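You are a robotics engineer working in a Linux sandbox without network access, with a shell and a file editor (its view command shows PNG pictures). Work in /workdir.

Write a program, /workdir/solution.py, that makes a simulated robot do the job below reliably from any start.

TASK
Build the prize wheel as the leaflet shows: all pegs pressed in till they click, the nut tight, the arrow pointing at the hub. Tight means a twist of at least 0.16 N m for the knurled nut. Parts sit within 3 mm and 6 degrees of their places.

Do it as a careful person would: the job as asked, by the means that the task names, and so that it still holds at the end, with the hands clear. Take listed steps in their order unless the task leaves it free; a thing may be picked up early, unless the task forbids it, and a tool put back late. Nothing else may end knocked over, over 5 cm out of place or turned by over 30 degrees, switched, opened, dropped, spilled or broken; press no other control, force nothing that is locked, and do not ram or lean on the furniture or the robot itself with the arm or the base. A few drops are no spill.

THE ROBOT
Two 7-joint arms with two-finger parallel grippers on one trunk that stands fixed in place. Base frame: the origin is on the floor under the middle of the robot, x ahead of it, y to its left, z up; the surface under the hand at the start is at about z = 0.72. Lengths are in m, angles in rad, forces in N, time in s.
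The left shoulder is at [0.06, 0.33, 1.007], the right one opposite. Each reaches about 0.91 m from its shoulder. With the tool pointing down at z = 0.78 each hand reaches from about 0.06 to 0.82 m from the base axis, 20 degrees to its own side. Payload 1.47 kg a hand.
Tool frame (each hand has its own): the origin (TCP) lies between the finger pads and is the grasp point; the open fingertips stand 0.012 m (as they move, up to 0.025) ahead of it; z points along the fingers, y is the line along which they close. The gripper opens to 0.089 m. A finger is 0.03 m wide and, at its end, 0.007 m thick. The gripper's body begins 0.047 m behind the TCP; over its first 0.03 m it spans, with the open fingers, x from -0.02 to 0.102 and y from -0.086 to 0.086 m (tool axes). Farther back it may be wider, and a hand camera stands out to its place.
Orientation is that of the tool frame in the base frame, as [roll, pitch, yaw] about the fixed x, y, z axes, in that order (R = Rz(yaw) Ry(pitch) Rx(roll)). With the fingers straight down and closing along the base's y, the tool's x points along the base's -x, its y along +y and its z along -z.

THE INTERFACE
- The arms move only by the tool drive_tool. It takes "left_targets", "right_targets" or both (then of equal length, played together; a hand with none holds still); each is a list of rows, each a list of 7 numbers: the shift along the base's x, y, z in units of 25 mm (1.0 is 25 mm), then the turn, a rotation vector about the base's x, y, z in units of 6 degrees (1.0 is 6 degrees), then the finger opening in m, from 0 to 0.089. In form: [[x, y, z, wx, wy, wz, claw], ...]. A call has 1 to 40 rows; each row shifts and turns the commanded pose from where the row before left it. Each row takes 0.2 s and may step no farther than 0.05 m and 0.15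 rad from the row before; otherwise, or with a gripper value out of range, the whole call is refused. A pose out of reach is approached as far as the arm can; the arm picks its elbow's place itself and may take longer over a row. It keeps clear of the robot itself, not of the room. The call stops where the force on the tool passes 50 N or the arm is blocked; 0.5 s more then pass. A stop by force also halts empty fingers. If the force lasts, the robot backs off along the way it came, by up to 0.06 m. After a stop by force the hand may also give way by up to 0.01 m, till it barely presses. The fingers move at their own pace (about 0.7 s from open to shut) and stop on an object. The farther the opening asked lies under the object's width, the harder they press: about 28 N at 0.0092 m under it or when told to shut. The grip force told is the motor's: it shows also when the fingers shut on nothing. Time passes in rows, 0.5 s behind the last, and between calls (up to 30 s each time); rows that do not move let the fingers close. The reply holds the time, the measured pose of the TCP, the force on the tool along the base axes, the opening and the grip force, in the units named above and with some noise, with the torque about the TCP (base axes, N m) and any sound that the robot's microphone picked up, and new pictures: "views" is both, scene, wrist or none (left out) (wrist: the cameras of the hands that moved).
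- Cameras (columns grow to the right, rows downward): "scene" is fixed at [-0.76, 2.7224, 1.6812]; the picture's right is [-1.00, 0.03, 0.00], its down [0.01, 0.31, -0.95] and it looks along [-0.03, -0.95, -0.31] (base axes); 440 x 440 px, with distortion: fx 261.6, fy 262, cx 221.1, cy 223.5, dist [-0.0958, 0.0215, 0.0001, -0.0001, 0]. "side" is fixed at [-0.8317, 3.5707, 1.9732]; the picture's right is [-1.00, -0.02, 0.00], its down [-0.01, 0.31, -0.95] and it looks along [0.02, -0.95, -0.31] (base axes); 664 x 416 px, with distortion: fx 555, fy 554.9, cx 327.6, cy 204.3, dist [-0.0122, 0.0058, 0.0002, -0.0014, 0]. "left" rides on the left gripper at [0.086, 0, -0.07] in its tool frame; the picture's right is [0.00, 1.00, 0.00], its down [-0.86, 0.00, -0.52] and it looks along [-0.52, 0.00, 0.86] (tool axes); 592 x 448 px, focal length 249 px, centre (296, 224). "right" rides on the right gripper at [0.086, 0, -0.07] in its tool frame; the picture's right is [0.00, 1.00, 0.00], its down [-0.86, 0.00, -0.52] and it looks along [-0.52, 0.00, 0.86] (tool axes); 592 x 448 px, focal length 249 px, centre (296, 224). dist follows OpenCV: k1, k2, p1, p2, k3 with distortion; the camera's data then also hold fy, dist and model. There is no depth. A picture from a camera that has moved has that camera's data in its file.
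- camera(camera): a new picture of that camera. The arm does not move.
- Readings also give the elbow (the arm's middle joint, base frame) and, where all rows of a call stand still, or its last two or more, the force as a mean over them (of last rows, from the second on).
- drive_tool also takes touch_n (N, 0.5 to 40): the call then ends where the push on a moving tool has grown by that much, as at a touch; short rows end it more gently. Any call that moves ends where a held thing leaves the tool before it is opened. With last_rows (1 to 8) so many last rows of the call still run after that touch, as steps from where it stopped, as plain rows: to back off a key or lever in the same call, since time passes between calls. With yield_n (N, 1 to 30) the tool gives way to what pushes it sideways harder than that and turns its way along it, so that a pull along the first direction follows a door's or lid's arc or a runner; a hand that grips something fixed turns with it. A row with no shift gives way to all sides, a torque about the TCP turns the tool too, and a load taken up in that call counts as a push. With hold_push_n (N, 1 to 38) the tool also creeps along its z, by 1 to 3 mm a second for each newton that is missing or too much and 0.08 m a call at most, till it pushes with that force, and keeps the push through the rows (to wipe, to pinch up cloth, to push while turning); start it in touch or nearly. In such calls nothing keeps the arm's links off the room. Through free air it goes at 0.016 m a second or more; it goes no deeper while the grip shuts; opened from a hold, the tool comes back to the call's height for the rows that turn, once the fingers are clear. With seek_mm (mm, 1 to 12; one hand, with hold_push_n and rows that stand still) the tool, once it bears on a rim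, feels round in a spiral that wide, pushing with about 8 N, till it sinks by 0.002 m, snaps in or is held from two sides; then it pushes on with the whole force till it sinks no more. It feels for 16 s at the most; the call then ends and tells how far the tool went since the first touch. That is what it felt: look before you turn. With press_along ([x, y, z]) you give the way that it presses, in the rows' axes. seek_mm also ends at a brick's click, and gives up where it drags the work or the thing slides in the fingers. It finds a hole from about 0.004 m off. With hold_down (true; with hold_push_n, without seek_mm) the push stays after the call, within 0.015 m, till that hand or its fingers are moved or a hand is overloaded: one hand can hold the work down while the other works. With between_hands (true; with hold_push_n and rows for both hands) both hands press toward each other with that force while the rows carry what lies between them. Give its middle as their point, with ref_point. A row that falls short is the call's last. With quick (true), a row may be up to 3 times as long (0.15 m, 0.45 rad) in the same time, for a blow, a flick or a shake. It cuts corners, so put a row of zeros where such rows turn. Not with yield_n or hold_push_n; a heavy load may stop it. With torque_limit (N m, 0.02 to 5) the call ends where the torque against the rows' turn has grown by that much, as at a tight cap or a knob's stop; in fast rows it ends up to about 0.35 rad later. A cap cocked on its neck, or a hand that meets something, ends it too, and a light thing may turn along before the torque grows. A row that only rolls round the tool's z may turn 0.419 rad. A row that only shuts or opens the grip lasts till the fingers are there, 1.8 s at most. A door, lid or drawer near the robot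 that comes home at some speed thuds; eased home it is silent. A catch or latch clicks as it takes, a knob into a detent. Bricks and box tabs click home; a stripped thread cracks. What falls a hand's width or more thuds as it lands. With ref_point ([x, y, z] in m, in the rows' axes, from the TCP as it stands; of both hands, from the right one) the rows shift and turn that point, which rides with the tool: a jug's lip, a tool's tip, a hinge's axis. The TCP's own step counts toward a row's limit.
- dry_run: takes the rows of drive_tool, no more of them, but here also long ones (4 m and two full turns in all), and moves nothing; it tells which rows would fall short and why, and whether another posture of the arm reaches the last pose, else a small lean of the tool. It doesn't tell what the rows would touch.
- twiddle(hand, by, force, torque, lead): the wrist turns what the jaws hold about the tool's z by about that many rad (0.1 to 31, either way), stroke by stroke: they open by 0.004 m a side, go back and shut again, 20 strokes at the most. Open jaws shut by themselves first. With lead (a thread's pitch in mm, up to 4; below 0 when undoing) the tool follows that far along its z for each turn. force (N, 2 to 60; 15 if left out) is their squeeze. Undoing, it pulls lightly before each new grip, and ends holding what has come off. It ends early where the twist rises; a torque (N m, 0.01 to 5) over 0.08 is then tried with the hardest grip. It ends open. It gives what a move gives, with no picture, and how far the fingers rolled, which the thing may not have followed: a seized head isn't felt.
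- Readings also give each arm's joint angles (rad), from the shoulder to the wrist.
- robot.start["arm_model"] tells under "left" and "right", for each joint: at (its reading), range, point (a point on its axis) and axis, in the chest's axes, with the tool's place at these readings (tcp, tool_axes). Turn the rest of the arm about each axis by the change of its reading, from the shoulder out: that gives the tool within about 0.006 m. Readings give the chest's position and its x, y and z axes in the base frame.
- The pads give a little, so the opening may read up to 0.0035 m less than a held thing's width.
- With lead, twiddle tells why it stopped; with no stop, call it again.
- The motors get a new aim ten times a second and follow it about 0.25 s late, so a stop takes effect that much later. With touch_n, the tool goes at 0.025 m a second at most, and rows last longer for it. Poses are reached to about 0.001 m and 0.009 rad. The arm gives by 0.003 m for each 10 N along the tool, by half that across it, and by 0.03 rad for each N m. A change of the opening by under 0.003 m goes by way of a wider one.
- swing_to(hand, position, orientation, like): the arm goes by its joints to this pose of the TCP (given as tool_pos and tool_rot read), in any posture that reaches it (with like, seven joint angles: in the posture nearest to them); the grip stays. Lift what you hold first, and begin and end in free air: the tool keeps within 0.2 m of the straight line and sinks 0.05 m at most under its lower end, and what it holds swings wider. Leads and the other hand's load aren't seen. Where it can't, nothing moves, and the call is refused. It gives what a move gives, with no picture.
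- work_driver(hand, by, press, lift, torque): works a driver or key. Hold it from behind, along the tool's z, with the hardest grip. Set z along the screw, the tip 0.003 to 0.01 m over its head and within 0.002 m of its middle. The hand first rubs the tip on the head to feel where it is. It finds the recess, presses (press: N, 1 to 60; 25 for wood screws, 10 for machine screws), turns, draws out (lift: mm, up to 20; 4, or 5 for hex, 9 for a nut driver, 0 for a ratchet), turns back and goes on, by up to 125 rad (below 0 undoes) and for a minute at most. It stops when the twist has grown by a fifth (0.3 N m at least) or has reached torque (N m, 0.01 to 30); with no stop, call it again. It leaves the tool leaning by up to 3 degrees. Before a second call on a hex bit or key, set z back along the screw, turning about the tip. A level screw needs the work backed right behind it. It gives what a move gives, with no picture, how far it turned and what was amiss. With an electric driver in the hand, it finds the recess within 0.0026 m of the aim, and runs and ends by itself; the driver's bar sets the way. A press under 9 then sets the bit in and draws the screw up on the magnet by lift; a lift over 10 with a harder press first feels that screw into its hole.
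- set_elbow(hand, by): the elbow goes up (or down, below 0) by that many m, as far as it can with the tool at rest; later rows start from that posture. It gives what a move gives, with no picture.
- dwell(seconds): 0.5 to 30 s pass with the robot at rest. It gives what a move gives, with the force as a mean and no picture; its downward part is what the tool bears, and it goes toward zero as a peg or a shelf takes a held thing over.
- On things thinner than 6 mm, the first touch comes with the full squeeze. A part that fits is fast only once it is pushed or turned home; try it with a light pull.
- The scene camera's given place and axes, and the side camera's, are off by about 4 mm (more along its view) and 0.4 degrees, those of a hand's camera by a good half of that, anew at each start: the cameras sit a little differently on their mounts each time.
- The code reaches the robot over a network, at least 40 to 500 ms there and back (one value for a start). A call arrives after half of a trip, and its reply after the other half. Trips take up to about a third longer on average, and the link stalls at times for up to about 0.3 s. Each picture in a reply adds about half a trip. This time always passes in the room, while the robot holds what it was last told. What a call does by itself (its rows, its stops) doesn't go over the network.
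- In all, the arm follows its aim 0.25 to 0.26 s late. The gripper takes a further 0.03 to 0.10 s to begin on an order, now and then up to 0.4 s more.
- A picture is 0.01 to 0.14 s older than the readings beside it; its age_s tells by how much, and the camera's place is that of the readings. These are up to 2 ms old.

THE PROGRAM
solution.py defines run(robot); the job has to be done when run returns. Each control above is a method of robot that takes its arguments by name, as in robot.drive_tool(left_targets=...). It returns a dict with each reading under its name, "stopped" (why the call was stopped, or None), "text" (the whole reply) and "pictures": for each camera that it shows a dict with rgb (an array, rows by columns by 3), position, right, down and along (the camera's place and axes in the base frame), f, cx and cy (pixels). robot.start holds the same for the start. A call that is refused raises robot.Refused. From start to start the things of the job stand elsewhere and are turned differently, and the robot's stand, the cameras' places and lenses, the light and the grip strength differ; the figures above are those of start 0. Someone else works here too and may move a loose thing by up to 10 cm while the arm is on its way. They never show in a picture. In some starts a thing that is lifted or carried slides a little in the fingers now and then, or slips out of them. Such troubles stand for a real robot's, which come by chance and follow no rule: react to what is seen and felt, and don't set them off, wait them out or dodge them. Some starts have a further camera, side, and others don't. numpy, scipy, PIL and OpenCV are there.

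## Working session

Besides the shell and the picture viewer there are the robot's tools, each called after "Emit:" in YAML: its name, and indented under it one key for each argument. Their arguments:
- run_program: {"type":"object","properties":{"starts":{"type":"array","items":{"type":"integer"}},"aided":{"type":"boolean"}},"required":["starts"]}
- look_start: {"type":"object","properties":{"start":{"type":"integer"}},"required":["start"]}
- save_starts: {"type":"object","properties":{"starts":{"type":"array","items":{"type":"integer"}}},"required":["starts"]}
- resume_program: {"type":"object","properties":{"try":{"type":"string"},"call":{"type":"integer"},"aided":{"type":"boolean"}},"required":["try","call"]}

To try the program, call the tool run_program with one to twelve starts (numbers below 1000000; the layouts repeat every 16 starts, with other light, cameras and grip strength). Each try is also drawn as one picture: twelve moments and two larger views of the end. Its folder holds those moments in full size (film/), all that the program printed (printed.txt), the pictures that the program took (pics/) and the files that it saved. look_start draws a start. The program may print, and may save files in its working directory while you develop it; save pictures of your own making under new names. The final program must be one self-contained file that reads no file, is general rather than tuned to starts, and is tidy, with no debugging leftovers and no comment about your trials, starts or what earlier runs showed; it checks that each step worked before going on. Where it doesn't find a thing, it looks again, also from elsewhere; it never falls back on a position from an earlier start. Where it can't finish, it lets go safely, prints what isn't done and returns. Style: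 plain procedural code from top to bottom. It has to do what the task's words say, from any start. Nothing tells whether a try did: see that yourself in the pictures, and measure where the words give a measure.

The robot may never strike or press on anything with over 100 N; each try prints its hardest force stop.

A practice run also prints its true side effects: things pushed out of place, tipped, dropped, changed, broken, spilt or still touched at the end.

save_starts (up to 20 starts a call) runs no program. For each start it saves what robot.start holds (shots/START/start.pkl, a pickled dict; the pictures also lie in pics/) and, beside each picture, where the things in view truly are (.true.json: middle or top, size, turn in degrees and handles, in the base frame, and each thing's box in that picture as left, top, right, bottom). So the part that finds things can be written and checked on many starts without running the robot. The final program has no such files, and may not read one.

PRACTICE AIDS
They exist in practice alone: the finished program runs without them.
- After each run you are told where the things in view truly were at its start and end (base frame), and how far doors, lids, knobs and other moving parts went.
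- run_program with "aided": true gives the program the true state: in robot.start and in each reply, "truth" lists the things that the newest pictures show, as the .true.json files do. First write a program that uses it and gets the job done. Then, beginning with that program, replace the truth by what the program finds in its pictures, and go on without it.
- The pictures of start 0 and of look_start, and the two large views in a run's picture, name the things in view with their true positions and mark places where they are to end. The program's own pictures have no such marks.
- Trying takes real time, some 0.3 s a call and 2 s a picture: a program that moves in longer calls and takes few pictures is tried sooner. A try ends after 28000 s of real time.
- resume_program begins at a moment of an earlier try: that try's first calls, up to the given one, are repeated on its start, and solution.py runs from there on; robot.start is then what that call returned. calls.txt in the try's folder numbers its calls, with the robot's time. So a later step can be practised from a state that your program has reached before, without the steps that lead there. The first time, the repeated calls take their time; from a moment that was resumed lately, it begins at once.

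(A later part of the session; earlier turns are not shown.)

```bash
cd /workdir && sed -n 503,560p runs/020_start136/log.txt | grep -vE "truth|in hand|^base" | cut -c1-150; sed -n 696,735p runs/020_start136/log.txt | grep -vE "truth|in hand|^base" | cut -c1-150
```

```text
wheel 0.57 414 [0.5635 0.1392 0.764 ] -90.4
seat [0.5641 0.2152 0.765 ] [ 0.25 -0.07  0.04]
  #261 395.2 drive l 1  [0.5648 0.2159 0.8191] [-180.    -0.2   44.5] F [0.0, -0.1, -1.1] g 0.0128 28.1 
miss [-0.98 -1.29 -4.75] [-0.1  0.1 -0.4]
  #262 396.0 drive l 1  [0.5645 0.2149 0.8144] [179.8   0.2  44. ] F [0.2, -0.9, 0.0] g 0.0128 27.7 
miss [-0.58 -0.02 -0.04] [ 0.3 -0.1  0.1]
  #263 396.9 drive l 1  [0.5635 0.2147 0.8146] [-180.    -0.2   44. ] F [0.2, 0.1, 0.7] g 0.0128 28.3 
miss [ 0.37 -0.09 -0.25] [-0.1 -0.   0.1]
  #264 398.1 drive l 3  [0.5634 0.215  0.8144] [-180.    -0.2   44. ] F [0.3, -0.1, 0.1] g 0.0128 27.7 
  #265 399.0 drive l 1  [0.5659 0.2145 0.8106] [179.8  -0.4  44. ] F [-2.0, 0.2, 6.6] g 0.0128 28.2 
plunge depth 2.0 [-2.   0.2]
  #266 400.0 drive l 1  [0.5636 0.214  0.8249] [-179.9   -0.2   44. ] F [0.0, 0.0, 0.1] g 0.0128 27.9 
  #267 camera l pic 33
wheel 0.56 409 [0.5638 0.1393 0.764 ] -93.9
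seat [0.569  0.2151 0.765 ] [ 0.04 -0.18  0.15]
  #268 401.2 drive l 1  [0.569  0.2152 0.8178] [179.6   0.1  40.7] F [0.3, -0.2, 0.3] g 0.0128 27.7 
miss [-0.41 -0.33 -3.32] [ 0.4 -0.  -0. ]
  #269 402.0 drive l 1  [0.5688 0.2154 0.8146] [-180.    -0.3   40.8] F [0.2, 0.7, 0.2] g 0.0128 27.5 
miss [-0.2  -0.88 -0.13] [-0.1 -0.1 -0.1]
  #270 402.9 drive l 1  [0.5684 0.2145 0.8146] [179.9  -0.3  40.8] F [0.6, -0.1, 0.8] g 0.0128 27.9 
miss [ 0.14  0.08 -0.13] [-0.   0.  -0.1]
  #271 404.2 drive l 3  [0.5684 0.2145 0.8146] [179.9  -0.3  40.8] F [0.7, -0.2, 0.3] g 0.0128 27.9 
  #272 405.0 drive l 1  [0.57   0.2139 0.8105] [179.8  -0.4  40.8] F [-0.2, 0.1, 4.6] g 0.0128 27.5 
plunge depth 2.2 [-1.4  0.7]
  #273 405.9 drive l 1  [0.5687 0.2137 0.8264] [180.   -0.3  40.7] F [-0.6, 0.4, -0.6] g 0.0128 27.6 
  #274 camera l pic 34
wheel 0.56 406 [0.5634 0.1388 0.764 ] -97.2
seat [0.5728 0.2142 0.765 ] [ 0.18 -0.23 -0.45]
  #275 407.1 drive l 1  [0.5732 0.2127 0.8168] [179.9  -0.3  37.6] F [0.0, 0.7, 0.1] g 0.0128 28.0 
miss [-0.58  0.34 -2.9 ] [ 0.1 -0.1 -0.2]
  #276 408.0 drive l 1  [0.5719 0.2133 0.8142] [179.9  -0.3  37.6] F [0.0, 0.5, -0.8] g 0.0128 27.2 
miss [ 0.72 -0.26 -0.3 ] [ 0.1 -0.1 -0.2]
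  #277 408.8 drive l 1  [0.5727 0.2129 0.814 ] [179.7  -0.5  37.3] F [0.3, 0.6, 0.2] g 0.0128 28.4 
miss [-0.3   0.18 -0.1 ] [0.1 0.2 0.1]
  #278 410.1 drive l 3  [0.5729 0.2129 0.8141] [179.7  -0.5  37.3] F [0.6, -0.8, 0.1] g 0.0128 27.5 
  #279 410.9 drive l 1  [0.5752 0.2135 0.8103] [179.3  -0.8  37.4] F [0.1, 0.2, 7.3] g 0.0128 28.0 
plunge depth 1.8 [-2.7 -0.5]
  #280 411.8 drive l 1  [0.5731 0.2141 0.824 ] [179.7  -0.5  37.3] F [-0.2, 0.1, -0.1] g 0.0128 27.3 
  #281 camera l pic 35
wheel 0.55 400 [0.564  0.1388 0.764 ] -96.4
seat [0.5725 0.2143 0.765 ] [ 0.67 -0.1  -0.36]
  #282 413.0 drive l 1  [0.5731 0.214  0.8186] [-180.    -0.3   38.1] F [-0.3, 0.2, -1.0] g 0.0128 28.1 
plan peg left cost 0.24 to seat 0 lean 0 pitch 0
  #344 478.1 drive l 8 {'quick': True} [ 0.454  -0.037   0.8193] [-179.7    0.1 -143.2] F [-0.2, -0.8, 0.1] g 0.024 0.1 
  #345 camera l pic 45
hover peg 0.76 [ 0.2 -0.7  0. ]
  #346 479.2 drive l 1  [ 0.4534 -0.0381  0.8008] [ 179.9   -0.2 -143.2] F [-0.3, -0.2, 1.4] g 0.024 0.1 
  #347 481.5 drive l 8 {'touch_n': 4} [ 0.453  -0.0359  0.7719] [ 179.8   -0.3 -143.7] F [-0.5, -0.6, 0.0] g 0.024 0.1 
  #348 482.4 drive l 1  [ 0.4544 -0.0387  0.7713] [ 179.9    0.5 -143.1] F [-0.1, 0.0, -1.3] g 0.024 0.1 
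  #349 483.4 drive l 1  [ 0.4545 -0.0387  0.7714] [ 179.9    0.5 -143.2] F [0.0, 1.3, 1.2] g 0.013 27.9 
gripped peg 0.013 27.9 [ 0.2  1.2 20.4]
  #350 487.0 drive l 14  [0.4871 0.1489 0.8295] [-179.9    0.5 -126.4] F [0.9, -0.6, -0.7] g 0.013 28.5 
  #351 camera l pic 46
wheel 0.6 483 [0.5637 0.1385 0.764 ] -96.3
seat [0.4882 0.1468 0.765 ] [-0.04  0.15  0.17]
  #352 488.3 drive l 1  [0.4892 0.1455 0.8174] [ 179.9    0.3 -125.8] F [0.4, 0.3, 0.5] g 0.013 27.9 
miss [-1.09  1.34 -2.18] [ 0.1 -0.1 -0.3]
  #353 489.1 drive l 1  [0.4883 0.1468 0.8153] [ 179.9    0.3 -126.3] F [-0.9, 0.3, -0.1] g 0.013 27.9 
miss [-0.23  0.06 -0.08] [ 0.1 -0.1  0.2]
  #354 490.4 drive l 3  [0.4883 0.1469 0.8153] [ 179.9    0.3 -126.3] F [0.9, 0.8, 0.4] g 0.013 27.4 
  #355 491.2 drive l 1  [0.488  0.1455 0.8084] [ 179.9    0.3 -126.3] F [-2.1, 1.1, 4.9] g 0.013 27.9 
plunge depth 5.0 [0.  1.3]
press 4.0 [0.  1.3] [ 0.1 -0.1  0.2] [-3.   0.3  4.5]
  #356 492.1 drive l 1  [0.4878 0.1456 0.8079] [-179.9    0.3 -126.3] F [-2.8, -0.5, 5.9] g 0.013 27.8 
press 3.5 [0.2 1.2] [0.2 0.  0.2] [-3.7 -1.3  5.5]
  #357 492.9 drive l 1  [0.4876 0.1461 0.807 ] [-179.7    0.4 -126.3] F [-0.7, 0.1, 8.3] g 0.013 27.7 
press 2.6 [0.4 0.7] [0.3 0.3 0.2] [-1.6 -0.7  7.9]
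  #358 493.8 drive l 1  [0.488  0.1465 0.8043] [-179.7    0.4 -126.3] F [-0.7, -0.3, 7.2] g 0.013 27.4 
press -0.1 [0.  0.3] [0.3 0.3 0.2] [-1.6 -1.1  6.8]
  #359 494.7 drive l 1  [0.4878 0.1463 0.8029] [-179.7    0.5 -126.2] F [-0.8, 0.1, 8.1] g 0.013 27.4 {'heard': 'snap'}
press -1.5 [0.2 0.5] [0.2 0.4 0.1] [-1.7 -0.7  7.7]
  #360 495.5 drive l 1  [0.4878 0.1462 0.803 ] [-179.7    0.5 -126.2] F [-0.3, -0.9, 5.3] g 0.013 27.7 
  #361 496.4 drive l 1  [0.4872 0.1465 0.8034] [-179.6    0.5 -126.2] F [3.2, -0.2, 1.0] g 0.013 28.1 
  #362 497.2 drive l 1  [0.4875 0.1464 0.8031] [-179.8    0.5 -126.3] F [1.6, -0.7, 3.2] g 0.013 27.7 
  #363 498.1 drive l 1  [0.4875 0.1457 0.8029] [-179.9    0.5 -126.1] F [2.5, 0.8, 1.0] g 0.013 28.1 
  #364 499.1 drive l 1  [0.4861 0.1458 0.8024] [-179.9    0.5 -126.2] F [-0.9, 0.3, 0.0] g 0.0257 0.1 
  #365 500.8 drive l 5  [0.4858 0.146  0.8587] [-179.8    0.5 -126.2] F [-0.2, -0.8, -0.4] g 0.0257 0.0 
PRINT peg fitted
```

```bash
cd /workdir && wc -l src/*.py && cat src/d_plan.py
```

```text
  195 src/a_geometry.py
  180 src/b_fit.py
  390 src/c_find.py
  329 src/d_plan.py
  180 src/e_move.py
  695 src/f_job.py
 1969 total


# ---------------------------------------------------------------- choosing hand and grasp

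SHOULDERS = {hand: np.array([0.06, 0.33 * SIDE[hand], 1.007]) for hand in HANDS}
UPPER_ARM, FOREARM, ELBOW_SET, WRIST_SET, WRIST_TO_TCP = 0.2976, 0.3512, 0.2225, 0.076, 0.247
FINGER_ROOMS = (0.006, 0.0025)
COST_OF_A_MOVE = 4.0
NO_WAY = 1000.0


def grasps_on(centre, basis, width, half_a, half_b, contact, lows, pitches):
    """Grasps across two opposite sides. In the plane of the pads, b is the part's upright and a the way the tool leans.

    The fingertips are set so that they keep off a floor under b, and off one under a as well where they have to.
    """
    touched = grid(np.arange(-contact, contact + 0.5), np.arange(-half_b, half_b + 0.1, 0.5))
    grasps = []
    for pitch in pitches:
        sin, cos = np.sin(np.radians(pitch)), np.cos(np.radians(pitch))
        for a in {round(1.7 - half_a + 15 * cos, 1)} | ({0.0} if pitch <= 30 else set()):
            for low in lows:
                b = low + 15 * sin
                offsets = touched - (a, b)
                held = touched[(np.abs(offsets @ (cos, -sin)) < 14.5) & (np.abs(offsets @ (sin, cos) - 20) < 18.5)]
                span = length(np.ptp(held, axis=0)) if len(held) else 0
                if span >= 4.5 and (pitch >= 20 or a == 0):
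                    for flip in (0, 180):
                        tip = frame(np.array([a, 0, b]) / 1000, about("y", pitch) @ FINGERS_DOWN @ about("z", flip))
                        pose = frame(np.array(centre) / 1000, basis) @ tip @ frame(-UP * fingertip(width / 1000))
                        grasps.append((pose, width / 1000, (6 / min(span, 16)) ** 2 + 0.3 * (a / 10) ** 2))
    return grasps


def grasp_table(grasps):
    poses, widths, costs = zip(*grasps)
    return dict(poses=np.array(poses), widths=np.array(widths), costs=np.array(costs))


SLIGHT, STEEP = (0, 4, 8, 12, 16, 20), (25, 30, 35, 40, 45, 50, 60, 75, 90)
GRASPS = {
    "peg": grasp_table(grasps_on((0, 0, 20), np.eye(3), 12.4, 6.2, 11, 0, (-17, -14, -10, -6, 0), SLIGHT + STEEP)),
    "bush": grasp_table(grasps_on((0, 0, 0), np.eye(3), 27, 4, 6, 0, (-15, -10, -3.7, -1.5), SLIGHT + STEEP)),
    "nut": grasp_table(grasps_on((0, 0, 0), np.eye(3), 29.4, 4, 7, 0, (-15, -10, -4.5, -2), SLIGHT + STEEP)
                       + grasps_on((0, 0, 2), about("x", 180), 29.4, 18, 5, 0, (-3,), (50, 55, 60))),
    "wheel": grasp_table(grasps_on((0, 0, 22), about("z", 7.5), 35, 18, 10, 0, (-8,), SLIGHT[:4])),
    "post": grasp_table(grasps_on((0, 0, 40), np.eye(3), 18, 9, 22, 9, (-15, -4, 6), SLIGHT + STEEP)
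                        + grasps_on((0, 0, 31), about("x", 180), 18, 9, 31, 9, (-4,), (45,))),
    "arrow": grasp_table(
        grasps_on((0, 0, 7), np.eye(3), 22, 11, 7, 11, (-5, -2), SLIGHT + STEEP[:6])
        + grasps_on((0, 0, 7), about("z", 180), 22, 11, 7, 11, (-5, -2), SLIGHT[1:])
        + grasps_on((0, 0, 7), about("x", 180), 22, 11, 7, 11, (-5,), (0,) + STEEP[2:6])
        + grasps_on((0, 0, 7), about("x", 90), 14, 11, 11, 11, (-8,), (0,) + STEEP[2:6])
        + grasps_on((0, 0, 7), about("x", -90), 14, 11, 11, 11, (-8,), (0,) + STEEP[2:6])),
}
ROUND = np.array([frame(rotation=about("z", angle)) for angle in range(0, 360, 15)])
SYMMETRIES = {"peg": ROUND, "bush": np.vstack([ROUND, ROUND @ frame(rotation=about("x", 180))]), "nut": ROUND,
              "wheel": ROUND, "post": ROUND[::6], "arrow": ROUND[:1]}
HEADINGS = range(0, 360, 30)
# By kind, the ways to set it down: its lean when let go, its lean once at rest, and the headings to choose from.
RESTS = {"peg": [(90, 90, HEADINGS)], "bush": [(0, 0, [0]), (45, 0, HEADINGS)],
         "nut": [(0, 0, [0]), (45, 0, HEADINGS), (100, 90, HEADINGS)], "wheel": [(0, 0, HEADINGS[::2])],
         "post": [(0, 0, HEADINGS[:3]), (90, 90, HEADINGS)], "arrow": [(0, 0, HEADINGS), (-90, -90, HEADINGS)]}
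MOST_LEAN = {"peg": 17, "bush": 21, "nut": 1.5, "wheel": 9, "post": 17, "arrow": 17}


def skin(solids, spacing):
    """Points all over these bodies' surfaces, about so far apart."""
    points = []
    for body in solids:
        corners = body["corners"]
        for triangle in corners[ConvexHull(corners).simplices]:
            count = int(length(triangle - np.roll(triangle, 1, 0)).max() / spacing * 2) + 1
            shares = grid(*[np.linspace(0, 1, count + 1)] * 2)
            shares = shares[shares.sum(1) < 1.001]
            points.append(np.c_[shares, 1 - shares.sum(1)] @ triangle)
    points = np.vstack([body["corners"] for body in solids] + points)
    return points[np.unique((points / spacing).round(), axis=0, return_index=True)[1]]


@cache
def pinches(kind):
    """Every way, on a grid, to pinch the part across one of its axes, however little of it the pads get."""
    points, grasps = skin(SHAPES[kind]["solids"], 0.0015), []
    for basis in [np.eye(3), about("x", 90)] + [about("z", 90)] * (kind == "arrow"):
        for rotation in [basis @ about("y", pitch) @ FINGERS_DOWN for pitch in range(0, 360, 15)]:
            local, middle = points @ rotation, SHAPES[kind]["middle"] @ rotation
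            low, high = local.min(0), local.max(0)
            depths = np.arange(high[2] - 0.0017, low[2] + 0.003, -0.0025)
            for x, z in grid(np.arange(low[0] - 0.011, high[0] + 0.012, 0.004), depths[depths < low[2] + 0.045]):
                beyond = np.maximum(np.abs(local[:, 0] - x) - 0.015, local[:, 2] - z)
                covered, held = local[beyond < 0.0005, 1], local[(beyond < -0.002) & (local[:, 2] > z - 0.035), 1]
                if len(held) > 8 and np.ptp(covered) - np.ptp(held) < 0.0007:
                    width = round(np.ptp(held), 3)
                    touching = min((held < held.min() + 0.0005).sum(), (held > held.max() - 0.0005).sum())
                    tool = frame(rotation @ (x, (held.min() + held.max()) / 2, z - fingertip(width)), rotation)
                    cost = 10 / np.sqrt(touching) + 40 * np.hypot(x - middle[0], z - 0.008 - middle[2])
                    grasps += [(tool @ flip, width, cost) for flip in ROUND[::12]]
    return grasp_table(grasps)


@cache
def gripper_points(width, room=FINGER_ROOMS[0]):
    """Points on the fingers, from shut on this width to open by this room a side, and on the rest of the hand."""
    half, tip, far = width * 500, fingertip(width) * 1000, (width / 2 + room) * 1000
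    fingers = np.array([(x, side * y, tip - back) for x in np.linspace(-15, 15, 5) for side in (1, -1)
                        for back in (0, 6, 13, 20, 30, 40) for y in (half + 0.5, far + 7 + back / 4)]) / 1000
    rest = finger_solids(width + 2 * room)[1::2] + [
        box(55, 102, -45, 45, -120, -47), box(-40, 60, -55, 55, -150, -85), lathe([(50, -150), (50, -290)], count=8)]
    return fingers, skin(rest, 0.022)


def leaflet_zone():
    """The room kept free for the leaflet that stands behind the board."""
    zone = shape([solid(rect(180, 450, -340, 340, -12), rect(268, 450, -340, 340, 265))], spacing=100)
    return dict(kind="leaflet", shape=zone, pose=job["board"]["pose"])


def widened(heights, reach):
    return cv2.dilate(heights, cv2.getStructuringElement(cv2.MORPH_ELLIPSE, (2 * reach + 1,) * 2))


def obstacle_maps(without):
    """The height map without this part, with everything widened by 1, 3, 6 and 12 mm."""
    maps = [height_map([item for item in everything() if item is not without] + [leaflet_zone()])]
    for reach in (1, 2, 3, 6):
        maps.append(widened(maps[-1], reach))
    return maps[1:]


def clearance(tools, points, heights):
    """For each tool pose, how far these points of the tool stay above the heights."""
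    least = []
    for batch in np.array_split(tools.astype(np.float32), len(tools) // 1000 + 1):
        world = points.astype(np.float32) @ batch[:, :3, :3].transpose(0, 2, 1) + batch[:, None, :3, 3]
        least.append((world[..., 2] - heights[cells(world)]).min(1))
    return np.concatenate(least)


def crowding(tools, width, maps):
    """A cost for how near the hand comes to other things."""
    fingers, rest = gripper_points(width, job["room"])
    cost = np.full(len(tools), NO_WAY)
    clear = np.flatnonzero(clearance(tools, fingers, maps[0]) > 0.0012)
    clear = clear[clearance(tools[clear], rest, maps[3]) > 0.003]
    cost[clear] = 3.0
    for heights, level in ((maps[1], 0.8), (maps[2], 0.2), (maps[3], 0.0)):
        clear = clear[clearance(tools[clear], fingers, heights) > 0.0012]
        cost[clear] = level
    return cost


def dot(a, b):
    return (a * b).sum(-1)


def unit(vectors):
    return vectors / length(vectors)[..., None].clip(1e-9)


def strain(hand, tools):
    """A cost for how near the arm, elbow up, is to the end of its reach or of its wrist's range."""
    place, across, along = tools[..., :3, 3] - SHOULDERS[hand], tools[..., :3, 0], tools[..., :3, 2]
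    offset = outward = unit(place * (1, 1, 0))
    for _ in range(4):
        wrist = place - WRIST_TO_TCP * along - WRIST_SET * offset
        span, level = length(wrist), unit(wrist * (1, 1, 0))
        bend = np.arccos(((FOREARM ** 2 + span ** 2 - UPPER_ARM ** 2) / (2 * FOREARM * span)).clip(-1, 1))
        slope = (np.arcsin(wrist[..., 2] / span) - bend - ELBOW_SET)[..., None]
        forearm = level * np.cos(slope) + UP * np.sin(slope)
        offset = unit(forearm - along * dot(forearm, along)[..., None])
    under = level * np.sin(slope) - UP * np.cos(slope)
    twist = np.degrees(np.abs(np.arctan2(dot(along, np.cross(UP, level)), dot(along, under))))
    flex = np.degrees(np.arccos(dot(forearm, along).clip(-1, 1)))
    roll = np.degrees(np.arccos(dot(offset, across).clip(-1, 1)))
    upright = across - (along - UP) * (across[..., 2] / (along[..., 2] - 1).clip(max=-1e-6))[..., None]
    roll = np.maximum(roll, np.degrees(np.arccos(dot(outward, upright).clip(-1, 1))))
    lifted = length(wrist + 0.06 * UP)
    cost = 3 * ramp(span, 0.615, 0.64) ** 2 + 0.5 * ramp(roll, 100, 150) + ramp(flex, 35, 20) + ramp(twist, 60, 95)
    in_reach = (span > 0.24) & (span < 0.64) & (lifted < 0.646)
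    in_range = (roll < 150) & (flex > 20) & (flex < 140) & (twist < 95)
    return np.where(in_reach & in_range, cost, NO_WAY)


def grasp_costs(kind, poses, grasps, maps, most_lean=None):
    """The cost of having the part at each pose, by pose, hand, symmetry and grasp. Fitting a part allows less lean."""
    tools = np.asarray(poses)[:, None, None] @ SYMMETRIES[kind][:, None] @ grasps["poses"]
    lean = np.degrees(np.arccos(-tools[..., 2, 2].clip(-1, 1)))
    askew = np.degrees(np.arcsin(np.abs(tools[..., 2, 1]).clip(0, 1)))
    cost = (lean / (10 if most_lean else 45)) ** 2 + (askew / 10) ** 2 + grasps["costs"] / 2
    worth = np.nonzero((lean <= (most_lean or 61)) & (askew < (30 if kind in ("arrow", "post") else 9)))
    costs = np.full((len(tools), 2) + tools.shape[1:3], NO_WAY)
    tools, widths = tools[worth], grasps["widths"][worth[2]]
    strains, crowded = np.array([strain(hand, tools) for hand in HANDS]), np.full(len(tools), NO_WAY)
    for width in set(widths):
        chosen = (widths == width) & (strains.min(0) < NO_WAY)
        crowded[chosen] = crowding(tools[chosen], width, maps)
    for k in range(2):
        costs[worth[0], k, worth[1], worth[2]] = cost[worth] + strains[k] + crowded
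    return costs


def best_turn(kind, costs):
    """Costs by pose, hand and grasp. Only the wheel shows how it is turned, so each turn of it counts as a grasp."""
    return costs.reshape(len(costs), 2, -1) if kind == "wheel" else costs.min(2)


def costs_at(kind, poses, maps):
    batches = [grasp_costs(kind, poses[n:n + 20], GRASPS[kind], maps) for n in range(0, len(poses), 20)]
    return np.concatenate([best_turn(kind, costs) for costs in batches])


def free_spots(maps, radius):
    """Spots on the board, well apart, with nothing within this radius."""
    board, spots = job["board"]["pose"], []
    around = np.vstack([ring(r, 0, count=int(300 * r) + 1) for r in np.arange(0, radius, 0.012)])
    local = grid(np.arange(-0.135, 0.1, 0.01), np.arange(-0.34, 0.35, 0.01), [0])
    for spot in carry(board, local[np.argsort(length(local - (-0.17, 0, 0)))]):
        flat = np.abs(maps[2][cells(spot + around)] - board[2, 3]).max() < 0.001
        if flat and all(length(spot - other) > 0.07 for other in spots):
            spots.append(spot)
    return spots[:10]


def resting_places(kind, maps):
    """Where the part can be set down on its way: its pose when let go, its pose then, and how deep it goes in."""
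    board, places = job["board"]["pose"], []
    corners, middle = SHAPES[kind]["corners"], SHAPES[kind]["middle"]
    for spot in free_spots(maps, SHAPES[kind]["radius"] + 0.004):
        for lean, later_lean, headings in RESTS[kind]:
            for heading in headings:
                before, after = attitudes((lean, later_lean), [heading])
                foot = corners[(corners @ before[2]).argmin()]
                pivot = spot + before @ (foot - middle) * (1, 1, 0)
                places.append([frame(pivot - turned @ foot * (1, 1, 0) - UP * (corners @ turned[2]).min(), turned)
                               for turned in (before, after)] + [0.0])
    for x, y in HOLDERS if kind == "peg" else ():
        pose = board @ frame((x / 1000, y / 1000, 0))
        if maps[2][cells(pose[:3, 3])] < board[2, 3] + 0.009:
            places.append((pose, pose, 0.008))
    return places


def whims(item, size):
    """Random extra costs for a part that has given trouble, so that the next attempt differs."""
    return job["dice"].random(size) * min(job["troubles"][item["kind"]], 4) * 0.7


def hand_changes():
    return np.array([0.3 * (hand != job["hand"]) for hand in HANDS])


def plan_move(item, seat):
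    """The next move of a loose part on the cheapest way to its seat, or None if there is no way."""
    kind, maps = item["kind"], obstacle_maps(item)
    picks = grasp_costs(kind, [item["pose"]], GRASPS[kind], maps)
    picks += whims(item, picks.shape[1:]) + hand_changes()[:, None, None]
    first = best_turn(kind, picks)[0]
    final = best_turn(kind, grasp_costs(kind, [seat], GRASPS[kind], maps, MOST_LEAN[kind]))
    places, onward = [(seat, seat, None)], final
    if (first + final[0]).min() > COST_OF_A_MOVE + 1:
        places += resting_places(kind, maps)
    if len(places) > 1:
        down, up = [costs_at(kind, [place[k] for place in places[1:]], maps) for k in (0, 1)]
        for _ in range(3):
            rest = (up + onward.min(0)).min((1, 2)) + COST_OF_A_MOVE
            onward = np.concatenate([final, down + rest[:, None, None]])
    total = first + onward.min(0)
    if total.min() >= NO_WAY:
        return None
    side, index = np.unravel_index(total.argmin(), total.shape)
    hand, (goal, after, depth) = HANDS[side], places[onward[:, side, index].argmin()]
    if kind == "wheel":
        symmetry, index = divmod(index, len(GRASPS[kind]["widths"]))
    else:
        tools = item["pose"] @ SYMMETRIES[kind] @ GRASPS[kind]["poses"][index]
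        symmetry = (picks[0, side, :, index] + turning(hand, tools)).argmin()
    grasp = SYMMETRIES[kind][symmetry] @ GRASPS[kind]["poses"][index]
    note("plan", kind, hand, "cost", total.min().round(2), "to", "seat" if depth is None else goal[:3, 3].round(3), round(tilt(goal)),
         "lean", round(180 - tilt(item["pose"] @ grasp)), "pitch", round(180 - tilt(grasp)))
    return dict(hand=hand, grasp=grasp, width=GRASPS[kind]["widths"][index], goal=goal, after=after, depth=depth)


def plan_pinch(item):
    """Any pinch that gets a part out of an awkward place, with the fingers less far open if need be, or None."""
    kind, maps = item["kind"], obstacle_maps(item)
    for room in FINGER_ROOMS if kind != "wheel" else ():
        job["room"], grasps = room, pinches(kind)
        costs = grasp_costs(kind, [item["pose"]], grasps, maps)[0]
        costs += whims(item, costs.shape)
        side, symmetry, index = np.unravel_index(costs.argmin(), costs.shape)
        if costs.min() < NO_WAY:
            grasp = SYMMETRIES[kind][symmetry] @ grasps["poses"][index]
            note("pinch", kind, HANDS[side], costs.min().round(2), grasps["widths"][index], room, "lean", round(180 - tilt(item["pose"] @ grasp)))
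            return dict(hand=HANDS[side], grasp=grasp, width=grasps["widths"][index], goal=None)
    return None


def turning(hand, tools):
    """A small cost for how far the hand has to turn to these poses."""
    now = lean_and_heading(hand, tool_pose(hand), True)[1]
    return np.array([0.15 * abs(lean_and_heading(hand, tool)[1] - now) if tool[2, 2] < -0.3 else 0 for tool in tools])


def plan_placing(hand, goal, most_lean):
    """The goal, turned as suits the hand best where the held part's symmetry allows it, or None."""
    item = job["held"]
    grasps = grasp_table([(inverse(job["grip"]), job["width"], 0.0)])
    nearly = shifted(goal, 0.0012 * UP)
    costs = grasp_costs(item["kind"], [nearly], grasps, obstacle_maps(item), most_lean)[0, HANDS.index(hand), :, 0]
    goals = goal @ SYMMETRIES[item["kind"]]
    costs = costs + turning(hand, goals @ grasps["poses"][0])
    best = 0 if item["kind"] == "wheel" else costs.argmin()
    return goals[best] if costs[best] < NO_WAY else None


def pair_peg_and_hole(holes, due):
    """The loose peg and the hole among those due that are best done next, with an eye on all that follow."""
    pegs, seats = [item for item in parts_of("peg") if not item["fitted"]], [peg_seat(hole) for hole in holes]
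    finals = grasp_costs("peg", seats, GRASPS["peg"], obstacle_maps(None), MOST_LEAN["peg"]).min(2)
    usable = finals.min((0, 1)) < NO_WAY
    grasps = {key: values[usable] for key, values in GRASPS["peg"].items()}
    finals = finals[..., usable] + hand_changes()[:, None]
    firsts = [grasp_costs("peg", [peg["pose"]], grasps, obstacle_maps(peg)).min(2) for peg in pegs]
    costs = np.array([(first + finals).min((1, 2), initial=NO_WAY) for first in firsts])
    is_due = np.isin(holes, due)
    costs = np.minimum(costs, 20 + 5 * is_due) + whims(pegs[0], costs.shape) - 100 * is_due
    peg, hole = min(zip(*linear_sum_assignment(costs)), key=lambda pair: costs[pair])
    return pegs[peg], holes[hole]
```

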